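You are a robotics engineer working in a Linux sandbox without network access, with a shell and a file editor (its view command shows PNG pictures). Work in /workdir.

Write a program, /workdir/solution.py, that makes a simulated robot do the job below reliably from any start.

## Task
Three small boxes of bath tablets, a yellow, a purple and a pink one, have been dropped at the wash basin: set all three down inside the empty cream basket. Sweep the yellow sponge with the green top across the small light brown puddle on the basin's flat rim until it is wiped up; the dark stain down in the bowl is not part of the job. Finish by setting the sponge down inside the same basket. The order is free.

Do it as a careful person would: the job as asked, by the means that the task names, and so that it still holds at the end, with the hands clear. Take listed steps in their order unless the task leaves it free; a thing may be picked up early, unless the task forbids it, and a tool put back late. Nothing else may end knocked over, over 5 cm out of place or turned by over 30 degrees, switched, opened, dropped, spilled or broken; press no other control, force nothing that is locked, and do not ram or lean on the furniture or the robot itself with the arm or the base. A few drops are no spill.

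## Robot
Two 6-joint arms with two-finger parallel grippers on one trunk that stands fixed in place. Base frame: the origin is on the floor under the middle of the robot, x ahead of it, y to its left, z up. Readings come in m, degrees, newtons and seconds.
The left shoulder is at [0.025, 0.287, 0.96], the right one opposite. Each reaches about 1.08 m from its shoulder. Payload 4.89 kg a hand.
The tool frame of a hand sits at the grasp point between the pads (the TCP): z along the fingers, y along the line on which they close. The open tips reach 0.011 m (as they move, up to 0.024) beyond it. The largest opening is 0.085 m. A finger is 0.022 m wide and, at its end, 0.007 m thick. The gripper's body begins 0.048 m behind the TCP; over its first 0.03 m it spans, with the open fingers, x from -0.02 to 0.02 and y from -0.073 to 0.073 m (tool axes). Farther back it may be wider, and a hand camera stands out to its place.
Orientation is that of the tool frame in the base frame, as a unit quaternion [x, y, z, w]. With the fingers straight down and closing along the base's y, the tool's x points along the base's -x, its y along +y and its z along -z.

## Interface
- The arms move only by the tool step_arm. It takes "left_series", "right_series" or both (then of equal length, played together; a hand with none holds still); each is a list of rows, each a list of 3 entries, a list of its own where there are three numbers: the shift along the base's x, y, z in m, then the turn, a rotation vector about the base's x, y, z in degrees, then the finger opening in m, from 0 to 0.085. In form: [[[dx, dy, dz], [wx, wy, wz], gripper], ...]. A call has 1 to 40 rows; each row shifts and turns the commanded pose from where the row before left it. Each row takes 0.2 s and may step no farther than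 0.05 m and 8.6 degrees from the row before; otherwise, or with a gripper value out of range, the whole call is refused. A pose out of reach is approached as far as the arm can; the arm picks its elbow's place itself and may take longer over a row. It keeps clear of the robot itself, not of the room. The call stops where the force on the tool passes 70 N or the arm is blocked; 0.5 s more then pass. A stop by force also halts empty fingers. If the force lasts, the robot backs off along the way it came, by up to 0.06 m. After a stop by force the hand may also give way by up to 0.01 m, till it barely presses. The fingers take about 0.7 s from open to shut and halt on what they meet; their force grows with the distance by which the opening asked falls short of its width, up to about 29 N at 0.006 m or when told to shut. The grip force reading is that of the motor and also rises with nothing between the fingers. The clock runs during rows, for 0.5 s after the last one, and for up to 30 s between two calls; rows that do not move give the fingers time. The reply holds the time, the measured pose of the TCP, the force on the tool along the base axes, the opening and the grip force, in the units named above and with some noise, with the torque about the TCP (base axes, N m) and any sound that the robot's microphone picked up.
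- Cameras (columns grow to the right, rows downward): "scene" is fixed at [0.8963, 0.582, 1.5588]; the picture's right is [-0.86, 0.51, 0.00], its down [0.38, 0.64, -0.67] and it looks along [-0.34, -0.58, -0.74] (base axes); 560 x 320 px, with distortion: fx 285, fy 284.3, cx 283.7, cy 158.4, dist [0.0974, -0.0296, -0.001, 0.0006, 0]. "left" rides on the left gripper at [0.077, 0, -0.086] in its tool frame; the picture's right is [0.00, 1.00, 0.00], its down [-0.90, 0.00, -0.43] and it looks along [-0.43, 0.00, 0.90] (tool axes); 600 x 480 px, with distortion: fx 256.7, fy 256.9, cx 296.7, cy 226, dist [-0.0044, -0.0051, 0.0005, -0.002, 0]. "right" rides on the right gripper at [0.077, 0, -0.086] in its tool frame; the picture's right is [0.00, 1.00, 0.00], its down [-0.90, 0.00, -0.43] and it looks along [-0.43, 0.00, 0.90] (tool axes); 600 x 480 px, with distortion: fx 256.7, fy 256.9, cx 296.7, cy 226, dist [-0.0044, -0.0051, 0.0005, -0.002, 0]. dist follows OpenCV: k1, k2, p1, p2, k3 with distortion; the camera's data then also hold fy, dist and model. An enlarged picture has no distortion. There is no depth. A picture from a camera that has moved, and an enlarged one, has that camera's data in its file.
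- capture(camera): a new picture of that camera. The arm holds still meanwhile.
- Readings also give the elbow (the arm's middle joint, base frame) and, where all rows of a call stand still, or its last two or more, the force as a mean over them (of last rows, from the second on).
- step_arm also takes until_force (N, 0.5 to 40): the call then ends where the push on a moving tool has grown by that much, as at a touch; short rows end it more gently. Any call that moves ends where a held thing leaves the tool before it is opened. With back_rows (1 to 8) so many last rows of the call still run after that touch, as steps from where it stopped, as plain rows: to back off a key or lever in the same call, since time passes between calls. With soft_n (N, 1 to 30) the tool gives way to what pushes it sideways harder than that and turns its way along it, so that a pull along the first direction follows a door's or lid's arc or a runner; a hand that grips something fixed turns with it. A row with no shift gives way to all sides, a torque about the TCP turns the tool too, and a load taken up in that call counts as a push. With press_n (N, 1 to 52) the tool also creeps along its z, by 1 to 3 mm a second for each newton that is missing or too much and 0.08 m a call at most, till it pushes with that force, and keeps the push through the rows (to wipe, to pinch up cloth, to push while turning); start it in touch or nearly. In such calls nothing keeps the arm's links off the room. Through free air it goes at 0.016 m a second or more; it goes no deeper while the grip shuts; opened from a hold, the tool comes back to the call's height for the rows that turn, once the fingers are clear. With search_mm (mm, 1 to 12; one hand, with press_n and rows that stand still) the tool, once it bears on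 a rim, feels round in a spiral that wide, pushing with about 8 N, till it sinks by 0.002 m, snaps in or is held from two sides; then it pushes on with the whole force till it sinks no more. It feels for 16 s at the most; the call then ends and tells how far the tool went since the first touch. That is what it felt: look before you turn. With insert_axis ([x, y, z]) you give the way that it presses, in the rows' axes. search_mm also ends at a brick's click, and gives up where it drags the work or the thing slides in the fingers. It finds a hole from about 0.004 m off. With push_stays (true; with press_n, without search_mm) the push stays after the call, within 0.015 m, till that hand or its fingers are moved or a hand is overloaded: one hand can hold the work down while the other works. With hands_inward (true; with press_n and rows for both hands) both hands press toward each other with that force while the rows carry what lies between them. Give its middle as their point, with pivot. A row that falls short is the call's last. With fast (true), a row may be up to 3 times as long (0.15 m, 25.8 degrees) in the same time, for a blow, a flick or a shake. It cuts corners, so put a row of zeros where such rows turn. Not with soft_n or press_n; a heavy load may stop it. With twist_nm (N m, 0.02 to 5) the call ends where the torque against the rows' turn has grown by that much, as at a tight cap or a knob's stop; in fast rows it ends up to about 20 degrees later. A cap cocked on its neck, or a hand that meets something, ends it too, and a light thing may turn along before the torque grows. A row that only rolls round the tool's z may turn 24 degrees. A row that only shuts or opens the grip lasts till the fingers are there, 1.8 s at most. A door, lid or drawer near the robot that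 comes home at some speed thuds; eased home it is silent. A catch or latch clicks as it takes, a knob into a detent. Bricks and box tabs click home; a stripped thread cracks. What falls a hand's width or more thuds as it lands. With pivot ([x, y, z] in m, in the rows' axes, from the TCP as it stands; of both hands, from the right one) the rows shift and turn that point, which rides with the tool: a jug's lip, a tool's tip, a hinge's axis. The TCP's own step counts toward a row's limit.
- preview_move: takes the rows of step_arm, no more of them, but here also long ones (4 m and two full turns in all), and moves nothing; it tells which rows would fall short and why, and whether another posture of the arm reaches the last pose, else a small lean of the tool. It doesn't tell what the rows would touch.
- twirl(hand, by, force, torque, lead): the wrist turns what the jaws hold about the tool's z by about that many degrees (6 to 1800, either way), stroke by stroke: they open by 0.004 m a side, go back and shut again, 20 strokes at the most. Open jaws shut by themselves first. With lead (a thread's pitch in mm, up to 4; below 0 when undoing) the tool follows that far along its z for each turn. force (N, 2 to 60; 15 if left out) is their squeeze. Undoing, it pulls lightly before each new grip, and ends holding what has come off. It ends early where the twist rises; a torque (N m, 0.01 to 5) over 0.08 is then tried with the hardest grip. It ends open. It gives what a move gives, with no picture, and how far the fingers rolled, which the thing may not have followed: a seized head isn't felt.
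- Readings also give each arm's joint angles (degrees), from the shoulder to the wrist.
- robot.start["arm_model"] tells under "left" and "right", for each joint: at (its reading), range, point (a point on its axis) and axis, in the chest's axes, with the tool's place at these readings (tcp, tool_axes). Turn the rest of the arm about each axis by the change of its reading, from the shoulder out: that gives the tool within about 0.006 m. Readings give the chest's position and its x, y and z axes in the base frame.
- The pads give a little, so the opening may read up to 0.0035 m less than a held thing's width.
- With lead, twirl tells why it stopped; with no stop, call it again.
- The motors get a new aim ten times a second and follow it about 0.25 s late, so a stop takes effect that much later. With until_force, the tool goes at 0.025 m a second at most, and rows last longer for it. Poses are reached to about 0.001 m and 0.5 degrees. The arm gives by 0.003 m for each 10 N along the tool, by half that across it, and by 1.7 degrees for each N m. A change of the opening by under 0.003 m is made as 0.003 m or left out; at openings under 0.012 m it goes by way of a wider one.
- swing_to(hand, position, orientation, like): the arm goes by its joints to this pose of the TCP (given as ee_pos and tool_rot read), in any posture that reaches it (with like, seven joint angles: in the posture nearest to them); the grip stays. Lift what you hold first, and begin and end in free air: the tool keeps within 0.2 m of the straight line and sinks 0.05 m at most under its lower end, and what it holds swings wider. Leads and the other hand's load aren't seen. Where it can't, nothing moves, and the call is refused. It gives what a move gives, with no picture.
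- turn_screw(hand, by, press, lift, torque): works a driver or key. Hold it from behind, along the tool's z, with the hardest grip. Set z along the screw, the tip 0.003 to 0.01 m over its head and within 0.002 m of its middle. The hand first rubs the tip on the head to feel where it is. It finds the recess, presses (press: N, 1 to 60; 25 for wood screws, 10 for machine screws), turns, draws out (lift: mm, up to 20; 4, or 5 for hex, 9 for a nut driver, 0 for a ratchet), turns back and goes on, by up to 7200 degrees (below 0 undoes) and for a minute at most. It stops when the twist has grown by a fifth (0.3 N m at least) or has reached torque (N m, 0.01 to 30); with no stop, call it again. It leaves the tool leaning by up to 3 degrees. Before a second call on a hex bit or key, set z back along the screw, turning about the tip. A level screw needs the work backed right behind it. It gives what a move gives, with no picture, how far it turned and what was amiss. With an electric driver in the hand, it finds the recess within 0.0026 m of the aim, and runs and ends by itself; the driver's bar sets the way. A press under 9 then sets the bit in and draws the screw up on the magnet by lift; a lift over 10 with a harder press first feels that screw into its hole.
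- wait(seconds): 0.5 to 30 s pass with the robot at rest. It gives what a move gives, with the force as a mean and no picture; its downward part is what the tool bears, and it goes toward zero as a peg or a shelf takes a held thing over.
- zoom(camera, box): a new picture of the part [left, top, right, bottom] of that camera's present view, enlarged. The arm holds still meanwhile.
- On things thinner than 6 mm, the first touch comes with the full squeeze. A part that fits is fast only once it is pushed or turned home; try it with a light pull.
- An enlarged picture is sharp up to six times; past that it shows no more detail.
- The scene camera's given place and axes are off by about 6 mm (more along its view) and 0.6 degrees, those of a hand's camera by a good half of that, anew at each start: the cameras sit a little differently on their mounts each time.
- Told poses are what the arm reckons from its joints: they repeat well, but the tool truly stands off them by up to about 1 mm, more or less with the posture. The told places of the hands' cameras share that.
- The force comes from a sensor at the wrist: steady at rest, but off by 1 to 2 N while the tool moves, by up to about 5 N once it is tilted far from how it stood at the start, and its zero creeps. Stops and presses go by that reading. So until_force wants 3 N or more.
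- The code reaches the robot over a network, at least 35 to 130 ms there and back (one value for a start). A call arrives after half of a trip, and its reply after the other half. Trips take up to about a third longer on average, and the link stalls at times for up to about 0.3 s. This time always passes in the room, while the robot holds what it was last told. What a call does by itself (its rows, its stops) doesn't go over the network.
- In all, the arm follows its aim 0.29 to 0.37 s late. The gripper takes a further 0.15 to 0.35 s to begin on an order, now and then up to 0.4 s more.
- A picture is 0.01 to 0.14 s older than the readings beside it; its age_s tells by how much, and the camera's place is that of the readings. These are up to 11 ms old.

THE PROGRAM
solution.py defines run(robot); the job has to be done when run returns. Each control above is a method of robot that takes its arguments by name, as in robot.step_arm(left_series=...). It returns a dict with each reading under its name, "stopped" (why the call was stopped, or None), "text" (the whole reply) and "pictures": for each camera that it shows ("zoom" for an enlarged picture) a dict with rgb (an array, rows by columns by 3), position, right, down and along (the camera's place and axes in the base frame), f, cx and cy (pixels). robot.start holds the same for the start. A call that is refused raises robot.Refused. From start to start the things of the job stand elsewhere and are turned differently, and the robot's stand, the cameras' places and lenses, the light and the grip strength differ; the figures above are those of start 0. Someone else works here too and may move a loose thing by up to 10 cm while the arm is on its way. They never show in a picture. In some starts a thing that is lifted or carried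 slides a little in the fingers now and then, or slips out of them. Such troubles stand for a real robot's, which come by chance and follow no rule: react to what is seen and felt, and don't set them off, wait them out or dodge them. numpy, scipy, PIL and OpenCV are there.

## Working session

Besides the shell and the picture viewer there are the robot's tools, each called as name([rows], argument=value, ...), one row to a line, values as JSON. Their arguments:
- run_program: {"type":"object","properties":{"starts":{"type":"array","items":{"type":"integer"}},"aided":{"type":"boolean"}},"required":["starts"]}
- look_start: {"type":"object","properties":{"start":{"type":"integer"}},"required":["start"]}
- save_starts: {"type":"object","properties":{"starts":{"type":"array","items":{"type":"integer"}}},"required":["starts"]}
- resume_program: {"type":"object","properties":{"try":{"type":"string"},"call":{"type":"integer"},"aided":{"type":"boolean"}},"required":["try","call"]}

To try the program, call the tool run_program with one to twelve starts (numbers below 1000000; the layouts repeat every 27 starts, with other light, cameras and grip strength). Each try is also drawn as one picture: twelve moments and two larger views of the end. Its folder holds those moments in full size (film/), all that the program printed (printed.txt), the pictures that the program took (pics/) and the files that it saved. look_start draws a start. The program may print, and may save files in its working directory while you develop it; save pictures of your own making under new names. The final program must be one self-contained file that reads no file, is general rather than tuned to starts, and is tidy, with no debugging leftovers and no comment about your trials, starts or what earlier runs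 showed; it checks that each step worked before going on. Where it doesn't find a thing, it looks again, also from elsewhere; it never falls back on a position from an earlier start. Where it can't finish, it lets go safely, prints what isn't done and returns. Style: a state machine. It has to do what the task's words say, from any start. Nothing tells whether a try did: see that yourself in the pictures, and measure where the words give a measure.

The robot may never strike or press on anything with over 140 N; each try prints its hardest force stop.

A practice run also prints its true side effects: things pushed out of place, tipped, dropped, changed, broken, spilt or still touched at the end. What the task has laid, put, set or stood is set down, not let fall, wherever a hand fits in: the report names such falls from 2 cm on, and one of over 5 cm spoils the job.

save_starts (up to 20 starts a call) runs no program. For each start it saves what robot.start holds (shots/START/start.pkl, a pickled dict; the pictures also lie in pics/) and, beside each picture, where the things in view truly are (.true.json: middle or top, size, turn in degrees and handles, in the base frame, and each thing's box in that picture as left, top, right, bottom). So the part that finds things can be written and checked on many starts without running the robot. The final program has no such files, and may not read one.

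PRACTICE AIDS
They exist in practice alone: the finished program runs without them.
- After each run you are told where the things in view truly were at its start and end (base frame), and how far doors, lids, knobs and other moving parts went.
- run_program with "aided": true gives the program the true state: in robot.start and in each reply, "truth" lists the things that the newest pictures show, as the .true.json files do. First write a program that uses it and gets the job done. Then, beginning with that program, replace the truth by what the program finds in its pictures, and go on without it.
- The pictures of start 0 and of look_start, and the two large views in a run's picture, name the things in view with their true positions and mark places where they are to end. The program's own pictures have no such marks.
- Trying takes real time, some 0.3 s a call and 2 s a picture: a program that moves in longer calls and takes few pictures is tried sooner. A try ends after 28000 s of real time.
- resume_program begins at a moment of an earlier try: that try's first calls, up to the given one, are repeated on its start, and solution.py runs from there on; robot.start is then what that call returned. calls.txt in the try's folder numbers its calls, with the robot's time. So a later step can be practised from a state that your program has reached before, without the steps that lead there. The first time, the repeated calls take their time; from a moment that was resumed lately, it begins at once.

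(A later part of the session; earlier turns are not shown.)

```bash
cd /workdir && cat src/p2.py
```

```text
# ------------------------------------------------------------------ seeing

def grown(mask, pixels):
    return cv2.dilate(mask.astype(np.uint8), np.ones((2 * pixels + 1,) * 2, np.uint8)) > 0


class View:
    """A picture with its camera's data; `hidden` marks the pixels that the own gripper covers."""

    def __init__(self, picture, tool=None, opening=None):
        self.rgb = cv2.GaussianBlur(np.asarray(picture["rgb"], np.float32), (0, 0), 0.8)
        self.position = np.array(picture["position"], float)
        self.axes = np.array([picture["right"], picture["down"], picture["along"]], float)
        self.focal = np.array([picture["f"], picture.get("fy", picture["f"])])
        self.middle = np.array([picture["cx"], picture["cy"]])
        self.lens = np.array(picture.get("dist", np.zeros(5)), float)
        self.hidden, self.pads = np.zeros((2,) + self.rgb.shape[:2], bool)
        self.colour = self.tinge = {}
        self.tcp = None if tool is None else tool[:3, 3]
        for part in gripper_parts(opening)[:-2] if opening is not None else ():
            mask = self.outline(transform(tool, surface_points(part)), 6)
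            self.hidden |= mask
            self.pads |= mask & (part[:, 2].max() > -0.01)

    def project(self, points):
        """Pixels of points; those behind or far beside the camera land far outside the picture."""
        x, y, z = np.moveaxis((points - self.position) @ self.axes.T, -1, 0)
        z = np.maximum(z, np.maximum(np.hypot(x, y) / 5, 1e-3))
        x, y = x / z, y / z
        r2 = np.minimum(x * x + y * y, 2.5)
        k1, k2, p1, p2, k3 = self.lens
        bend = 1 + r2 * (k1 + r2 * (k2 + r2 * k3))
        u = x * bend + 2 * p1 * x * y + p2 * (r2 + 2 * x * x)
        v = y * bend + p1 * (r2 + 2 * y * y) + 2 * p2 * x * y
        return np.stack([u, v], -1) * self.focal + self.middle

    def on_level(self, pixels, height):
        """Where the rays through pixels meet a level plane."""
        matrix = np.array([[self.focal[0], 0, self.middle[0]], [0, self.focal[1], self.middle[1]], [0, 0, 1]])
        flat = cv2.undistortPoints(np.asarray(pixels, float).reshape(-1, 1, 2), matrix, self.lens)[:, 0]
        rays = np.column_stack([flat, np.ones(len(flat))]) @ self.axes
        return self.position + rays * ((height - self.position[2]) / np.minimum(rays[:, 2], -1e-3))[:, None]

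    def outline(self, points, margin=0):
        """Mask of the convex hull of points, grown by a margin in pixels."""
        hull = cv2.convexHull(self.project(points).round().astype(np.int32))
        mask = cv2.fillConvexPoly(np.zeros(self.rgb.shape[:2], np.uint8), hull, 1)
        if margin:
            cv2.polylines(mask, [hull], True, 1, 2 * margin)
        return mask > 0

    def sample(self, image, points):
        """Values of an image at points, and whether each point is in sight."""
        u, v = np.moveaxis(self.project(points).round().astype(int), -1, 0)
        rows, columns = self.hidden.shape
        row, column = np.clip(v, 0, rows - 1), np.clip(u, 0, columns - 1)
        return image[row, column], (row == v) & (column == u) & ~self.hidden[row, column]

    def measure_cast(self, basin):
        """How many spots of the grey basin the view shows, and the tint that the camera gives them."""
        spots = grid(np.arange(-0.24, 0.22, 0.01), np.arange(-0.48, 0.49, 0.01), [0]) + basin.origin
        spots = spots[basin.beyond_edge(spots) < 0]
        spots[:, 2] = basin.height(spots)
        rgb, seen = self.sample(self.rgb + 1, spots)
        rgb = np.vstack([rgb[seen], np.ones(3)])
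        return len(rgb), np.median(rgb / rgb.mean(1, keepdims=True), 0)

    def sort_colours(self, cast):
        """Take the camera's tint out of the picture and sort its pixels into the job's colours."""
        balanced = self.rgb / (cast * np.median(self.rgb[~self.hidden].mean(1)))
        hue, vivid, light = cv2.split(cv2.cvtColor(balanced.astype(np.float32), cv2.COLOR_RGB2HSV))
        self.hidden &= grown(light < 0.3, 2) | ((vivid < 0.2) & (self.pads | (light < 0.7)))

        def tone(first, last, saturation, value):
            return ((hue - first) % 360 < last - first) & (vivid > saturation) & (light > value) & ~self.hidden

        yellow = tone(46, 64, np.interp(light, [0.3, 0.5, 0.8, 1.2, 1.6], [0.85, 0.68, 0.55, 0.42, 0.33]), 0.3)
        pink = tone(318, 352, np.interp(light, [0.4, 0.8, 1.2], [0.45, 0.28, 0.17]), 0.4) & (vivid < 0.85)
        green = tone(95, 170, 0.45, 0.1)
        shade = np.log(light + 0.1)
        rough = cv2.GaussianBlur(np.abs(shade - cv2.GaussianBlur(shade, (0, 0), 3)), (0, 0), 4) > 0.045
        self.colour = {"yellow box": yellow, "purple box": tone(245, 290, 0.19, 0.25), "pink box": pink,
                       SPONGE: green | yellow | tone(64, 95, 0.5, 0.2), "green": green,
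                       "handle": tone(12, 36, 0.5, 0.3), "cream": tone(30, 70, 0.05, np.where(rough, 0.4, 0.95)),
                       "puddle": tone(28, 52, 0.17, 0.45) & ~yellow, "stain": (light < 0.55) & ~self.hidden}
        # A pale or dim shade may be the thing itself or its mirror image in the glaze.
        self.tinge = {"yellow box": tone(46, 64, 0.25, 0.15), "purple box": tone(235, 300, 0.09, 0.15),
                      "pink box": tone(312, 358, 0.11, 0.25), SPONGE: tone(44, 170, 0.4, 0.05), "cream": light > 1.5}
        if DEBUG: self.hsv = hue, vivid, light

    def hide(self, block):
        """Take a held block out of the picture."""
        self.hidden |= self.outline(block.corners(), 6)
        self.colour = {name: mask & ~self.hidden for name, mask in self.colour.items()}

    def blobs(self, mask, least):
        """Pixel lists of the mask's patches, the largest first."""
        mask = cv2.morphologyEx(mask.astype(np.uint8), cv2.MORPH_OPEN, np.ones((3, 3), np.uint8))
        _, labels, stats, _ = cv2.connectedComponentsWithStats(mask)
        areas = stats[1:, cv2.CC_STAT_AREA]
        return [np.argwhere(labels == i + 1)[:, ::-1] for i in np.argsort(-areas)[:6] if areas[i] >= least]


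class Silhouette:
    """Compares the outlines of posed blocks with a patch of colour round some points of a view."""

    def __init__(self, view, patch, unknown, around, cells=80):
        self.view = view
        pixels = view.project(around)
        self.low = np.clip(pixels.min(0), 0, patch.shape[::-1]).astype(int)
        high = np.clip(pixels.max(0), 0, patch.shape[::-1]).astype(int)
        if (high - self.low < 8).any():
            self.low, high, patch, unknown = np.zeros(2, int), (8, 8), np.zeros_like(patch), np.ones_like(patch)
        window = np.s_[self.low[1]:high[1], self.low[0]:high[0]]
        self.cell = (high - self.low) / cells
        gap = int(self.cell.max() * cells / 60) * 2 + 3
        inside = cv2.morphologyEx(patch[window].astype(np.uint8), cv2.MORPH_CLOSE, np.ones((gap, gap), np.uint8)) > 0
        layers = np.dstack([inside, ~inside & ~unknown[window]]).astype(np.float32)
        layers = cv2.resize(layers, (cells, cells), interpolation=cv2.INTER_AREA) * self.cell.prod()
        self.sums = np.pad(layers.cumsum(1), ((0, 0), (1, 1), (0, 0)), "edge")
        self.sums[:, 0] = 0
        self.area = layers[..., 0].sum()

    def overlap(self, corners):
        """For each set of corners: the pixels within its outline that are, and are not, the patch's."""
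        cells = len(self.sums)
        at = ((self.view.project(corners) + 0.5 - self.low) / self.cell).astype(np.float32)
        a, b, rows = at[:, EDGES[:, 0], None], at[:, EDGES[:, 1], None], np.arange(cells)
        along = (rows.astype(np.float32) + 0.5 - a[..., 1]) / (b[..., 1] - a[..., 1] + 1e-4)
        crossing, crosses = a[..., 0] + along * (b[..., 0] - a[..., 0]), (along >= 0) & (along <= 1)
        left = np.where(crosses, crossing, cells).min(1)
        right = np.maximum(np.where(crosses, crossing, 0).max(1), left)
        whole, part = np.divmod(np.clip([left, right], 0, cells), 1)
        whole, part = whole.astype(int), part[..., None]
        sums = self.sums[rows, whole] * (1 - part) + self.sums[rows, whole + 1] * part
        return (sums[1] - sums[0]).sum(1).T

    def likeness(self, corners):
        """Intersection over union of each outline and the patch."""
        hits, misses = self.overlap(corners)
        return hits / (self.area + misses + 20)

    def shows(self, block):
        """The share of a block's outline on which the picture has something to say."""
        whole = cv2.contourArea(cv2.convexHull(self.view.project(block.corners()).astype(np.float32)))
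        return self.overlap(block.corners()[None]).sum() / (whole + 1)

    def adjust(self, block, spread, rounds, cost=lambda corners: 0.0):
        """Shift and turn a block in its own frame to fit the patch, no farther than needed."""
        def poses(rows):
            return block.pose @ make_pose(rows[:, :3], Rotation.from_rotvec(rows[:, 3:], degrees=True).as_matrix())

        def score(rows):
            corners = transform(poses(rows), CORNERS * block.size)
            moved = np.linalg.norm(rows / np.maximum(spread, 1e-6), axis=1)
            return self.likeness(corners) - 0.015 * moved - cost(corners)

        starts = np.vstack([np.zeros(6), np.random.default_rng(1).normal(size=(300, 6)) * 1.5 * np.array(spread)])
        row, value = climb(score, starts, spread, rounds)
        return Block(poses(row[None])[0], block.size), value


def climb(score, starts, spread, rounds=12, count=120):
    """Maximise a score of parameter rows by sampling ever more closely round the best rows."""
    random = np.random.default_rng(0)
    rows, values = starts, score(starts)
    for scale in np.geomspace(1, 0.06, rounds):
        best = np.argsort(-values)[:12]
        rows, values = rows[best], values[best]
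        a, b, c = rows[random.integers(len(rows), size=(3, count))]
        trials = a + 0.5 * random.random((count, 1)) * (b - c) + scale * random.normal(size=a.shape) * spread
        rows, values = np.vstack([rows, trials]), np.concatenate([values, score(trials)])
    return rows[np.argmax(values)], values.max()


def find_basin(views, near=None):
    """Slide the basin's landmarks over the pictures till their contrasts fit.  None if they don't."""
    brightness = [np.log(view.rgb.mean(2) + 10) for view in views]

    def contrasts(middles):
        origins = stack_xyz(*middles.T, 0.0)[:, None]
        groups = []
        for light, dark in Basin.landmarks():
            total, count = 0.0, len(light) / 2
            for view, image in zip(views, brightness):
                (high, seen), (low, seen_too) = view.sample(image, origins + light), view.sample(image, origins + dark)
                total = total + (np.tanh((high - low) / 0.3) * (seen & seen_too)).sum(1)
                count = count + (seen & seen_too).sum(1)
            groups.append(total / count)
        return np.array(groups)

    places = grid(np.arange(0.6, 0.95, 0.006), np.arange(-0.3, 0.25, 0.006))
    if near:
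        places = places[np.linalg.norm(places - near.origin[:2], axis=1) < 0.04]
    middle, value = climb(lambda middles: contrasts(middles).sum(0), places, [0.004, 0.004], 6)
    if DEBUG: DEBUG("basin", "", middle, value, views)
    return Basin(middle) if value > 1.2 else None
DEBUG=None


class World:
    """What is known of the room, and the ways to learn it from views."""

    def __init__(self, basin):
        self.basin, self.basket, self.things = basin, None, {}
        self.stain = np.empty((0, 3))

    def obstacles(self, but):
        loose = [block for name, block in self.things.items() if name != but]
        return self.basin.fittings + (self.basket.walls if self.basket else []) + loose

    def in_basket(self, name):
        return name in self.things and self.basket is not None and self.basket.holds(self.things[name])

    def support(self, points):
        height = self.basin.height(points)
        return np.where(self.basket.covers(points), Basket.FLOOR, height) if self.basket else height

    def resting(self, places, size):
        """Poses of a block that stands at these rows of x, y and yaw on whatever is there."""
        poses = make_pose(stack_xyz(places[:, 0], places[:, 1], 0.0), turn("z", places[:, 2]))
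        feet = self.support(transform(poses, CORNERS[::2] * size))
        slope = feet @ CORNERS[::2, :2] / size[:2]
        tilt = Rotation.from_rotvec(np.arctan(stack_xyz(slope[:, 1], -slope[:, 0], 0.0))).as_matrix()
        poses[:, :3, :3] = poses[:, :3, :3] @ tilt
        poses[:, 2, 3] = feet.mean(1) + size[2] / 2 / tilt[:, 2, 2]
        return poses

    def others_yellow(self, name, view):
        """Sponge and yellow box share a colour: the pixels of it that are not the named thing's."""
        other = self.things.get({SPONGE: "yellow box", "yellow box": SPONGE}.get(name))
        theirs = view.outline(other.corners(), 4) if other else np.zeros_like(view.hidden)
        if name == "yellow box":
            theirs |= grown(view.colour["green"], 8)
        return theirs & view.colour["yellow box"]

    def silhouette(self, view, name, centre, expected):
        """A thing's colour round a place; what might hide it or mirror in it counts neither way."""
        patch, unknown = view.colour[name] & ~self.others_yellow(name, view), view.hidden | view.tinge[name]
        for other in set(THINGS) - {name}:
            unknown |= grown(view.colour[other], 2) & ~patch
        if self.basket and self.basket.covers(centre) and centre[2] < Basket.FLOOR + Basket.HEIGHT:
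            for wall in self.basket.walls:
                if wall.gap(np.linspace(view.position, centre, 200)).min() < 0.02:
                    unknown |= view.outline(wall.corners(), 2)
        for normal, corners in expected.faces() if expected else ():
            sight = view.position - corners.mean(0)
            if 0 < normal @ sight < 0.45 * np.linalg.norm(sight):  # seen at a grazing angle
                unknown |= view.outline(corners)
        for pixels in view.blobs(patch, 25):  # labels and print lie within the patch's hull
            unknown |= cv2.fillConvexPoly(np.zeros(patch.shape, np.uint8), cv2.convexHull(pixels), 1) > 0
        return Silhouette(view, patch, unknown, centre + CORNERS * 1.5 * SIZE[name].max())

    def guesses(self, name, view):
        """Rough places of a thing: where it was, and where the rays through its patches meet the basin."""
        places = [self.things[name].centre] if name in self.things else []
        levels = np.arange(Basin.RIM + 0.03, Basin.FLOOR, -0.004)
        for pixels in view.blobs(view.colour[name] & ~self.others_yellow(name, view), 25):
            ray = view.on_level(np.tile(pixels.mean(0), (len(levels), 1)), levels)
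            place = ray[np.argmax(ray[:, 2] < self.support(ray) + 0.025)]
            large = len(pixels) * (np.linalg.norm(place - view.position) / view.focal[0]) ** 2 > 2e-4
            fresh = all(np.linalg.norm(place - other) > 0.025 for other in places)
            strayed = self.in_basket(name) and not self.basket.covers(place)
            if large and fresh and not strayed and self.basin.beyond_edge(place) < 0.01:
                places.append(place)
        return places[:4]

    def fit_thing(self, name, view, guess):
        """The block that explains a thing's colour near a guess best, and how well."""
        known = self.things.get(name)
        silhouette = self.silhouette(view, name, guess, known)
        if silhouette.area < 60:
            return None, 0.0

        def worth(block, likeness):
            """Lessen a fit's likeness if it is half hidden, far from what was known or an odd way up."""
            change = min(block.differs_by(known), 0.03) if known else 0.0
            odd = 0.0
            if name == SPONGE:
                no_green = (view.colour["green"] & view.outline(block.corners())).sum() < 20
                odd = 0.1 * (block.size[2] > block.size.min()) + (0.1 if "yellow box" in self.things else 1) * no_green
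            return block, likeness - 0.5 * max(0.7 - silhouette.shows(block), 0) - 2 * change - odd

        def off_ground(corners):
            lowest = (corners[..., 2] - self.support(corners)).min(1)
            return 20 * np.maximum(-lowest - 0.002, 0) + 2 * np.maximum(lowest, 0)

        steps = np.linspace(-0.02, 0.02, 5)
        starts = grid(guess[0] + steps, guess[1] + steps, np.arange(0, 180, 15))
        fits = []
        for height in np.unique(SIZE[name]):
            size = np.roll(SIZE[name], 2 - int(np.argmax(SIZE[name] == height)))
            place, value = climb(lambda rows: silhouette.likeness(transform(self.resting(rows, size), CORNERS * size)),
                                 starts, [0.006, 0.006, 9])
            fits.append(worth(Block(self.resting(place[None], size)[0], size), value))
        if known:
            fits.append((known, silhouette.likeness(known.corners()[None])[0]))
        if max(value for _, value in fits) < 0.75:  # it may lean on something, or lie on another thing
            for block, _ in list(fits):
                free, value = silhouette.adjust(block, [0.008, 0.008, 0.012, 12, 12, 12], 20, off_ground)
                fits.append(worth(free, value - 0.06))
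        return max(fits, key=lambda fit: fit[1])

    def find_thing(self, name, view):
        """Update a thing's place from a view.  False if it doesn't show it."""
        known, needed = self.things.get(name), 0.55
        if known and self.silhouette(view, name, known.centre, known).shows(known) < 0.15:
            needed = 0.8  # nothing speaks against its old place
        fits = [self.fit_thing(name, view, guess) for guess in self.guesses(name, view)]
        block, value = max(fits, key=lambda fit: fit[1], default=(None, 0.0))
        if DEBUG: DEBUG("thing", name, block, value, value > needed)
        if value > needed:
            self.things[name] = block
        return value > needed

    def find_held(self, name, view, expected):
        """The block between the fingers, sought near where it is expected; None if it isn't there."""
        silhouette = self.silhouette(view, name, expected.centre, expected)
        block, value = silhouette.adjust(expected, [0.005, 0.002, 0.005, 0, 5, 0], 14)
        if value < 0.75:
            block, value = silhouette.adjust(expected, [0.01, 0.002, 0.01, 0, 18, 0], 18)
        if DEBUG: DEBUG("held", name, block, value, value > 0.55)
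        return block if value > 0.55 and block.gap(view.tcp) < 0.025 else None

    def fit_basket(self, view, start):
        """The basket near a start that explains the cream and the brown best; how well it and the start do."""
        model = Basket(0, 0, 0)
        body = model.inside.corners() + CORNERS * [0.016, 0.016, 0] - model.pose[:3, 3]
        handle = model.walls[-1].corners() - model.pose[:3, 3]
        rows, columns = np.indices(view.hidden.shape)
        below = view.on_level(np.dstack([columns, rows]), Basin.RIM)
        unknown = view.hidden | view.colour["handle"] | (self.basin.before_front(below) > 0).reshape(rows.shape)
        for name in THINGS:
            unknown |= grown(view.colour[name], 2)
        near = Basket(*start).pose
        cream = Silhouette(view, view.colour["cream"] & ~unknown, unknown | view.tinge["cream"],
                           transform(near, body + CORNERS * [0.05, 0.05, 0]), 160)
        brown = Silhouette(view, view.colour["handle"], view.hidden, transform(near, handle + CORNERS * 0.04))
        weight = 0.15 * min(brown.shows(Basket(*start).walls[-1]), 1)

        def score(places):
            poses = make_pose(stack_xyz(places[:, 0], places[:, 1], Basket.FLOOR), turn("z", places[:, 2]))
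            return (1 - weight) * cream.likeness(transform(poses, body)) + weight * brown.likeness(transform(poses, handle))

        place, value = climb(score, np.array([start], float), [0.006, 0.006, 2.5], count=80)
        if DEBUG: DEBUG("basket", "", Basket(*place), value, score(np.array([start], float))[0])
        return Basket(*place), value, score(np.array([start], float))[0]

    def find_basket(self, view):
        """Update the basket's place from its brown handle and cream outline.  False if it isn't seen."""
        starts = [self.basket.place] if self.basket else []
        for pixels in view.blobs(view.colour["handle"], 60):
            rod = view.on_level(pixels, Basket.FLOOR + np.mean(Basket.HANDLE[4:]))[:, :2]
            middle, sides, angle = cv2.minAreaRect(rod.astype(np.float32))
            if 0.05 < max(sides) < 0.13 and min(sides) < 0.03:
                for yaw in angle + 90 * (sides[0] > sides[1]) + np.array([0, 180]):
                    starts.append([*(middle - np.mean(Basket.HANDLE[:2]) * turn("z", yaw)[:2, 0]), yaw])
        starts = [start for start in starts if self.basin.beyond_edge(np.array(start)) < 0]
        basket, value, _ = max((self.fit_basket(view, start) for start in starts), key=lambda fit: fit[1],
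                               default=(None, 0, 0))
        if value < 0.7:
            return False
        for name in filter(self.in_basket, THINGS):  # what lies in the basket has moved with it
            shift = basket.pose @ np.linalg.inv(self.basket.pose)
            if basket.inside.differs_by(self.basket.inside) > 0.008:
                self.things[name] = Block(shift @ self.things[name].pose, self.things[name].size)
        self.basket = basket
        return True

    def basket_stays(self, view):
        """Whether a close view shows the basket where it was last found."""
        basket, value, unmoved = self.fit_basket(view, self.basket.place)
        return unmoved > 0.7 and (unmoved > value - 0.03 or basket.inside.differs_by(self.basket.inside) < 0.012)

    def find_puddle(self, view):
        """The wet points of the flat rim and the points of it that the view shows, 2 mm apart."""
        x, y = np.meshgrid(np.arange(-0.25, 0.2, 0.002), np.arange(-0.45, 0.45, 0.002), indexing="ij")
        points = stack_xyz(x, y, Basin.RIM) + self.basin.origin
        covered = view.outline(self.basket.inside.corners(), 10)
        for block in self.things.values():
            covered |= view.outline(block.corners(), 5)
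        wet, seen = view.sample(view.colour["puddle"], points)
        seen &= ~view.sample(covered, points)[0]
        seen &= (self.basin.radius(points)[0] > 1) & (self.basin.beyond_edge(points) < -0.006)
        patches = view.blobs(wet & seen, 10)
        return [points[cells[:, 1], cells[:, 0]] for cells in patches], points[seen]

    def find_stain(self, view):
        points = grid(np.arange(-0.14, 0.14, 0.008), np.arange(-0.21, 0.21, 0.008), [Basin.FLOOR]) + self.basin.origin
        dark, seen = view.sample(view.colour["stain"], points)
        self.stain = points[dark & seen & (self.basin.height(points) < Basin.FLOOR + 0.01)]
```

```bash
cd /workdir && cat src/p3.py
```

```text
# ------------------------------------------------------------------ moving

class Trouble(Exception):
    """A step did not go as planned."""


class Arm:
    """One arm: its kinematics, its latest readings and its plain motions."""

    def __init__(self, robot, hand):
        self.robot, self.hand = robot, hand
        model = robot.start["arm_model"][hand]
        chest, chest_axes = np.array(robot.start["chest position"]), np.array(robot.start["chest axes"])
        self.used = [i for i, (low, high) in enumerate(model["range"]) if high > low]
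        self.home = np.radians(model["at"])[self.used]
        self.limits = np.radians(model["range"])[self.used]
        self.pivots = np.array(model["point"])[self.used] @ chest_axes + chest
        self.axes = np.array(model["axis"])[self.used] @ chest_axes
        self.home_tool = make_pose(np.array(model["tcp"]) @ chest_axes + chest,
                                   (np.array(model["tool_axes"]) @ chest_axes).T)
        self.opening = MAX_OPENING  # as asked; `width` is the opening as read
        self.read(robot.start)

    def read(self, reply):
        self.tool = make_pose(reply[f"{self.hand}_ee_pos"], Rotation.from_quat(reply[f"{self.hand}_tool_rot"]).as_matrix())
        self.joints = np.radians(reply[f"{self.hand}_joint angles"])[self.used]
        self.width = reply[f"{self.hand}_opening"]
        self.squeezing = reply[f"{self.hand}_grasp_force"] > 2.5

    def forward(self, joints):
        """Tool poses, joint points and joint axes for rows of joint angles."""
        motion, pivots, axes = make_pose(np.zeros((len(joints), 3))), [], []
        for pivot, axis, angle in zip(self.pivots, self.axes, (joints - self.home).T):
            pivots.append(motion[:, :3, :3] @ pivot + motion[:, :3, 3])
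            axes.append(motion[:, :3, :3] @ axis)
            rotation = Rotation.from_rotvec(angle[:, None] * axis).as_matrix()
            motion = motion @ make_pose(pivot - rotation @ pivot, rotation)
        return motion @ self.home_tool, np.stack(pivots, 1), np.stack(axes, 1)

    def solve(self, tools, seeds=None):
        """Joint angles for tool poses, in the arm's present posture, and which poses they reach."""
        joints = np.array(np.broadcast_to(self.home if seeds is None else seeds, (len(tools), 6)))
        open_rows = np.arange(len(tools))
        for _ in range(24):
            now, pivots, axes = self.forward(joints[open_rows])
            twist = Rotation.from_matrix(tools[open_rows, :3, :3] @ np.swapaxes(now[:, :3, :3], 1, 2)).as_rotvec()
            error = np.hstack([tools[open_rows, :3, 3] - now[:, :3, 3], 0.3 * twist])
            effect = np.concatenate([np.cross(axes, now[:, None, :3, 3] - pivots), 0.3 * axes], 2)
            step = np.linalg.solve(effect @ np.swapaxes(effect, 1, 2) + 1e-5 * np.eye(6), effect @ error[..., None])[..., 0]
            joints[open_rows] += step / np.maximum(1, np.abs(step).max(1, keepdims=True) / 0.4)
            joints[:, 2] = np.maximum(joints[:, 2], 0.3)  # keep the elbow a little bent
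            open_rows = open_rows[np.linalg.norm(error, axis=1) > 3e-4]
            if not len(open_rows):
                break
        joints[:, 5] = (joints[:, 5] + np.pi) % (2 * np.pi) - np.pi
        reached = ((joints > self.limits[:, 0] + 0.03) & (joints < self.limits[:, 1] - 0.03)).all(1)
        reached &= np.sin(joints[:, 4]) > 0.4
        reached[open_rows] = False
        return joints, reached

    def spheres(self, joints):
        """Centres and radii of spheres that fill the links; the last one holds the gripper."""
        tools, pivots, _ = self.forward(joints)
        _, shoulder, elbow, wrist1, wrist2, _ = np.moveaxis(pivots, 1, 0)
        tcp, ahead = tools[:, :3, 3], tools[:, :3, 2]
        inward, wrist3 = wrist2 - wrist1, tcp - 0.242 * ahead
        links = [(shoulder, elbow + inward, 0.058, 6), (elbow + inward / 2, elbow, 0.06, 2), (elbow, wrist1, 0.045, 11),
                 (wrist1 - 0.18 * inward, wrist2, 0.045, 6), (wrist2 - 0.2 * (wrist3 - wrist2), wrist3, 0.045, 4),
                 (wrist3 - 0.02 * ahead, tcp - 0.115 * ahead, 0.041, 8), (tcp - 0.06 * ahead, tcp, 0.1, 1)]
        centres = np.concatenate([np.linspace(a, b, count, axis=1) for a, b, _, count in links], 1)
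        return centres, np.concatenate([np.full(count, radius) for _, _, radius, count in links])

    def swing(self, start, end, step, eased=False):
        """Joint angles on the straight way between two postures, about `step` of travel apart."""
        tools = self.forward(np.linspace(start, end, 9))[0]
        travel = max(np.linalg.norm(np.diff(tools[:, :3, 3], axis=0), axis=1).max() * 8,
                     max(angle_between(a, b) for a, b in zip(tools, tools[1:])) * 8 * 0.0045)
        share = np.linspace(0, 1, int(travel / step * (1.5 if eased else 1)) + 3)[1:]
        return start + np.outer(share * share * (3 - 2 * share) if eased else share, end - start), travel

    def follow(self, tools, **options):
        """Lead the tool through poses, one a row.  Returns why it was stopped, or None."""
        poses = np.concatenate([self.tool[None], tools])
        shifts = np.diff(poses[:, :3, 3], axis=0)
        turns = Rotation.from_matrix(poses[1:, :3, :3] @ np.swapaxes(poses[:-1, :3, :3], 1, 2)).as_rotvec(degrees=True)
        rows = [[shift, twist, float(self.opening)] for shift, twist in zip(shifts.tolist(), turns.tolist())]
        for first in range(0, len(rows), 40):
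            reply = self.robot.step_arm(**{f"{self.hand}_series": rows[first:first + 40]}, **options)
            self.read(reply)
            if reply["stopped"]:
                return reply["stopped"]
        return None

    def travel(self, tools):
        """Follow poses through free air and make sure of arriving."""
        stopped = self.follow(tools)
        if stopped:
            raise Trouble(f"the {self.hand} arm was stopped: {stopped}")
        if np.linalg.norm(self.tool[:3, 3] - tools[-1][:3, 3]) > 0.006 or angle_between(self.tool, tools[-1]) > 3:
            raise Trouble(f"the {self.hand} arm fell short")

    def line(self, tool, step):
        """Poses on the straight way to a pose that is turned hardly at all from the present one."""
        count = int(np.linalg.norm(tool[:3, 3] - self.tool[:3, 3]) / step) + 1
        return make_pose(np.linspace(self.tool[:3, 3], tool[:3, 3], count + 1)[1:], tool[:3, :3])

    def rise(self, height):
        self.travel(self.line(raised(self.tool, height), 0.01))

    def feel_to(self, tool, step):
        """Go straight to a pose but stop at a touch.  Returns why it was stopped, or None."""
        return self.follow(self.line(tool, step), until_force=4.0)

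    def set_fingers(self, opening):
        self.opening = opening
        self.follow(np.repeat(self.tool[None], 6, 0))

    def view(self, reply=None):
        reply = reply or self.robot.capture(camera=self.hand)
        return View(reply["pictures"][self.hand], self.tool, self.width)


class Grip:
    """How a thing sits in a hand: its frame (z up, y from pad to pad) as seen from the tool."""

    LEANS = (0, 16, -16, 22, -22, 30, -30, 38, -38, 45, -45)

    def __init__(self, name, pose, size):
        self.pose, self.size, self.width = pose, size, size[1]
        self.tool_in_thing = np.linalg.inv(pose)
        self.lean = np.degrees(np.arccos(np.clip(-pose[2, 2], -1, 1)))
        self.wide, self.loose = min(self.width + 0.025, MAX_OPENING), self.width + 0.008
        self.squeeze = self.closed(name, self.width)

    @staticmethod
    def closed(name, width):
        """The opening that holds a thing; sponge and boxes give, so this sets the force."""
        return width * 0.66 if name == SPONGE else width - (0.006 if width > 0.04 else 0.008)

    def body(self):
        """Points of the thing in the tool frame, less the sole on which it will stand."""
        corners = CORNERS * self.size
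        corners[::2, 2] += 0.012
        return transform(self.pose, surface_points(corners))

    @classmethod
    def options(cls, name, size):
        """The grips from above on a thing whose y side fits between the fingers."""
        grips = []
        for lean in cls.LEANS if size[1] < 0.07 else ():
            axes = turn("y", 180 + lean)
            depth = min(0.018 if name == SPONGE else 0.026, size[2] - 0.005 - 0.011 * abs(axes[0, 2]))
            tips = np.array([-depth / 2 * np.tan(np.radians(lean)), 0, size[2] / 2 - depth])
            tool = make_pose(tips - fingertip(cls.closed(name, size[1])) * axes[:, 2], axes)
            grips.append(cls(name, np.linalg.inv(tool), size))
        return grips


class Planner:
    """Chooses grips, places and ways by the room that they leave round hand, arm and load."""

    HOVER = 0.085  # a hand comes down on a thing or a place from this height
    AMPLE, ENOUGH, LEAST = 0.012, 0.007, 0.002  # clearances
    BOX_SLOTS = [(0.054, 0.04), (0.054, 0.005), (0.054, -0.03)]  # abreast in the far half of the basket
    FLAT_SLOT = (-0.052, 0.0)

    def __init__(self, world, arms):
        self.world, self.arms = world, arms
        self.barred = []  # tool poses on the way to which an arm was stopped

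    def room_for(self, poses, points, name, limit):
        """The least distance of a posed body from everything but the named thing, up to a limit."""
        cloud = transform(poses, points)
        room = np.minimum(self.world.basin.gap(cloud).min(1) + 0.006, limit)
        reach = np.linalg.norm(points, axis=1).max() + limit
        for block in self.world.obstacles(name):
            near = block.gap(poses[:, :3, 3]) < reach
            if near.any():
                room[near] = np.minimum(room[near], block.gap(cloud[near]).min(1))
        return room

    def clearance(self, arm, joints, points, name, limit):
        """Like room_for, for an arm in these postures with these points on its tool."""
        centres, radii = arm.spheres(joints)
        gaps = [shape.gap(centres[:, :-1]) - radii[:-1] for shape in self.world.obstacles(name) + [self.world.basin]]
        links = np.min(gaps, (0, 2)) - 0.004
        links = np.minimum(links, 0.002 + 0.4 * links)  # the links' shapes are rough, so they get a wider berth
        return np.minimum(links, self.room_for(arm.forward(joints)[0], points, name, limit))

    def arms_apart(self, arm, joints):
        """The distance of an arm in these postures from the other arm as it stands."""
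        other, = (each for each in self.arms.values() if each is not arm)
        (centres, radii), (theirs, their_radii) = arm.spheres(joints), other.spheres(other.joints[None])
        return (np.linalg.norm(centres[:, :, None] - theirs[0], axis=-1) - radii[:, None] - their_radii).min((1, 2))

    def shaft(self, arm, tools, points, name, heights=(0, HOVER, 0.025, 0.055)):
        """The clearance of tool poses and of the way straight up from them; -1 out of reach."""
        room, joints = np.full(len(tools), self.AMPLE), np.tile(arm.home, (len(tools), 1))
        for barred in self.barred:
            room[(np.abs(tools - barred)[:, :3] < [0.15, 0.15, 0.15, 0.012]).all((1, 2))] = -1
        for height in heights:
            alive = np.flatnonzero(room > 0)
            if len(alive):
                joints[alive], reached = arm.solve(raised(tools[alive], height), joints[alive])
                room[alive[~reached]], alive = -1, alive[reached]
            if len(alive):
                room[alive] = np.minimum(room[alive], self.clearance(arm, joints[alive], points, name, self.AMPLE))
        return room

    def room_to_take(self, arm, name, grips, poses):
        """Clearance for each grip (rows) on the thing in each pose (columns)."""
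        tools = np.array([poses @ grip.tool_in_thing for grip in grips])
        room = self.shaft(arm, tools.reshape(-1, 4, 4), gripper_points(grips[0].wide), name)
        return room.reshape(len(grips), -1)

    def room_to_put(self, arm, name, grips, poses):
        """Clearance for setting the thing down with each grip (rows) in each pose (columns)."""
        tools = np.array([poses @ grip.tool_in_thing for grip in grips])
        room = self.shaft(arm, tools.reshape(-1, 4, 4), gripper_points(grips[0].loose), name)
        return np.minimum(room.reshape(len(grips), -1), self.room_beside(name, grips[0], poses))

    def room_beside(self, name, grip, poses):
        return self.room_for(poses, transform(grip.tool_in_thing, grip.body()), name, self.AMPLE)

    def basket_spots(self, name, size):
        """Poses in the basket worth trying: the next free slot, else on a flat box, else anywhere."""
        basket = self.world.basket

        def on_floor(spots, yaws=(90, -90)):
            return np.array([basket.pose @ make_pose([u, v, size[2] / 2], turn("z", yaw))
                             for u, v in spots for yaw in yaws])

        nudges = np.array([(0, 0), (0, 0.003), (0, -0.003), (-0.005, 0), (0.005, 0)])
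        standing = name != SPONGE and size[2] > size.min()
        groups = [on_floor(nudges + slot) for slot in (self.BOX_SLOTS if standing else [self.FLAT_SLOT])]
        for other, block in self.world.things.items():
            top = block.corners()[:, 2].max() - Basket.FLOOR
            if other not in (name, SPONGE) and not standing and basket.holds(block) and top < 0.03:
                groups.append(raised(on_floor(nudges + basket.inside.local(block.centre)[:2] * [1, 0.6]), top))
        groups.append(on_floor(grid(np.arange(0.08, -0.081, -0.01), np.arange(0.04, -0.041, -0.01))))
        grips, best, best_room = Grip.options(name, size), groups[0], -1.0
        for poses in groups:
            poses = poses[self.room_beside(name, grips[0], poses) > self.LEAST]
            room = self.room_to_put(self.arms["left"], name, grips[1:7], poses).max() if len(poses) else -1.0
            if room > best_room:
                best, best_room = poses, room
            if best_room >= 0.005:
                break
        return best

    def basket_places(self, name, grips):
        """For each grip of the left hand, its best pose in the basket and the clearance there."""
        if name != SPONGE and grips[0].size[0] > grips[0].width:  # a box goes in held by its ends
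            return np.full(len(grips), -1.0), [None] * len(grips)
        poses = self.basket_spots(name, grips[0].size)
        room = self.room_to_put(self.arms["left"], name, grips, poses)
        best = np.argmax(np.minimum(room, 0.009) + 0.1 * room - 1e-3 * np.linspace(0, 1, len(poses)), 1)
        return room[np.arange(len(grips)), best], poses[best]

    def lanes(self, puddle, size, yaw):
        """Poses of the sponge at the far and near ends of the strokes that cover the puddle."""
        (near, right), (far, left) = puddle[:, :2].min(0), puddle[:, :2].max(0)
        inset = min(size[0] / 2 - 0.015, (left - right) / 2)
        lanes = np.linspace(left - inset, right + inset, int((left - right - 2 * inset) / (0.45 * size[0])) + 2)
        ends = [[(x, y, Basin.RIM + size[2] / 2) for x in (max(far + 0.025, near + 0.07), near + 0.012)] for y in lanes]
        return make_pose(ends, turn("z", yaw))

    def wiping_lanes(self, puddle, grips):
        """For each grip of the right hand, the best strokes over the puddle and their clearance."""
        choices = np.array([self.lanes(puddle, grips[0].size, yaw) for yaw in (90, -90, 75, -75, 105, -105)])
        room = self.room_to_put(self.arms["right"], SPONGE, grips, choices.reshape(-1, 4, 4))
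        room = room.reshape(len(grips), len(choices), -1).min(2)
        return room.max(1), choices[np.argmax(room - 1e-4 * np.arange(len(choices)), 1)]

    def room_to_use(self, name, grips, puddle):
        """Clearance of each grip for wiping the puddle or, if none is given, for the basket."""
        return (self.basket_places(name, grips) if puddle is None else self.wiping_lanes(puddle, grips))[0]

    def handovers(self, name, size, puddle):
        """Poses on the bowl's clean floor from which the hand that needs the thing can use it."""
        world, taker = self.world, self.arms["left" if puddle is None else "right"]
        spots = grid(np.arange(-0.09, 0.07, 0.025), np.arange(-0.15, 0.16, 0.025), [0]) + world.basin.origin
        spots[:, 2] = Basin.FLOOR + size[2] / 2
        half = np.hypot(*size[:2]) / 2
        level = (world.basin.PROFILE[1, 0] - world.basin.radius(spots)[0]) * world.basin.radius(spots)[1] - 0.8 * half
        free = np.min([block.gap(spots) for block in world.obstacles(name)], 0) - half
        clean = np.linalg.norm(spots[:, None, :2] - world.stain[:, :2], axis=-1).min(1, initial=1) - half
        merit = np.minimum(free, 0.05) + np.minimum(clean, 0.01) * (2 if name == SPONGE else 0.2)
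        merit -= 0.02 * np.linalg.norm(spots[:, :2] - taker.pivots[0, :2], axis=1)
        spots = spots[np.argsort(np.where(level > 0, -merit, np.inf))[:6]]
        poses = make_pose(spots[:, None], turn("z", np.arange(0, 360, 20))).reshape(-1, 4, 4)
        room = np.full(len(poses), -1.0)
        for quarter in range(4):
            frames = poses @ make_pose([0, 0, 0], turn("z", 90 * quarter))
            if quarter < 2:
                options = Grip.options(name, size[[quarter, 1 - quarter, 2]])
                use = self.room_to_use(name, options, puddle) if options else []
                kept = [i for i in np.argsort(use)[::-1][:3] if use[i] > self.LEAST]
                for side in (frames, frames @ make_pose([0, 0, 0], turn("z", 180))) if kept else ():
                    take = self.room_to_take(taker, name, [options[i] for i in kept], side)
                    room = np.maximum(room, np.minimum(take, use[kept, None]).max(0))
        return poses[room > self.LEAST], room[room > self.LEAST]

    def handover_places(self, arm, name, grips, puddle):
        """For each grip, the best handover pose and the clearance of putting and taking it there."""
        poses, onward = self.handovers(name, grips[0].size, puddle)
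        if not len(poses):
            return np.full(len(grips), -1.0), [None] * len(grips)
        room = np.minimum(self.room_to_put(arm, name, grips, poses), onward)
        upright = np.array([(poses @ grip.tool_in_thing)[:, :2, 0] for grip in grips]) @ -arm.tool[:2, 0]
        best = np.argmax(room - 1e-3 * np.linspace(0, 1, len(poses)) - 2e-4 * upright, 1)
        return room[np.arange(len(grips)), best], poses[best]

    def grasp(self, arm, name, judge):
        """The best tool pose and grip to take a thing with, given a judge of what the grip is good for."""
        best, best_merit = None, -np.inf
        frames = self.world.things[name].relabelled()
        for pair in (frames[:2], frames[2:]):
            grips = Grip.options(name, pair[0].size)
            poses = np.array([frame.pose for frame in pair])
            take = self.room_to_take(arm, name, grips, poses) if grips else np.zeros((0, 2))
            kept = np.flatnonzero((take > self.LEAST).any(1))
            for i, use in zip(kept, judge([grips[i] for i in kept]) if len(kept) else ()):
                for pose, room in zip(poses, take[i]):
                    tool = pose @ grips[i].tool_in_thing
                    merit = min(room, use) + 0.2 * (room + use) - 3e-5 * grips[i].lean - 1e-5 * angle_between(tool, arm.tool)
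                    if min(room, use) > self.LEAST and merit > best_merit:
                        best, best_merit = Grasp(arm, tool, grips[i], min(room, use)), merit
        return best

    def route(self, arm, goal, points, name):
        """Postures that lead to a pose, over raised points if the straight way is tight."""
        hub = self.world.basin.origin + [-0.1, 0.06 if arm.hand == "left" else -0.08, 1.0]
        layers = [[arm.tool], raised(arm.tool, [0.05, 0.12, 0.2]), make_pose(hub, [arm.tool[:3, :3], goal[:3, :3]]),
                  raised(goal, [0.05, 0.12, 0.2]), [goal]]
        joints, reached = arm.solve(np.concatenate(layers), arm.joints)
        if not reached[-1]:
            raise Trouble(f"the {arm.hand} arm can't reach there")
        joints[0] = arm.solve(arm.tool[None], arm.joints)[0][0] if reached[0] else arm.joints
        layer_of = np.repeat(np.arange(len(layers)), [len(layer) for layer in layers])
        ways = {0: (0.0, np.inf, [0])}  # per posture: cost, least clearance, postures on the way
        for end in np.flatnonzero(reached[1:]) + 1:
            choices = []
            for start, (cost, least, way) in ways.items():
                if layer_of[start] < layer_of[end]:
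                    steps, travel = arm.swing(joints[start], joints[end], 0.02)
                    room = np.minimum(self.clearance(arm, steps, points, name, 0.035), self.arms_apart(arm, steps))
                    tight = travel * np.mean((0.035 - room) ** 2) / 0.01 ** 2 + 50 * np.maximum(0.006 - room, 0).sum()
                    choices.append((cost + travel + 0.05 + tight, min(least, room.min()), way + [end]))
            ways[end] = min(choices)
        _, least, way = ways[len(joints) - 1]
        if DEBUG: DEBUG("route", arm.hand, way, least, None)
        if least < min(self.clearance(arm, joints[:1], points, name, 0.035)[0] - 0.002, 0.0):
            raise Trouble(f"no free way for the {arm.hand} arm")
        return joints[way]


class Grasp:
    """A planned grasp: the arm, its tool pose, the grip that this gives and the least clearance."""

    def __init__(self, arm, tool, grip, room):
        self.arm, self.tool, self.grip, self.room = arm, tool, grip, room
```

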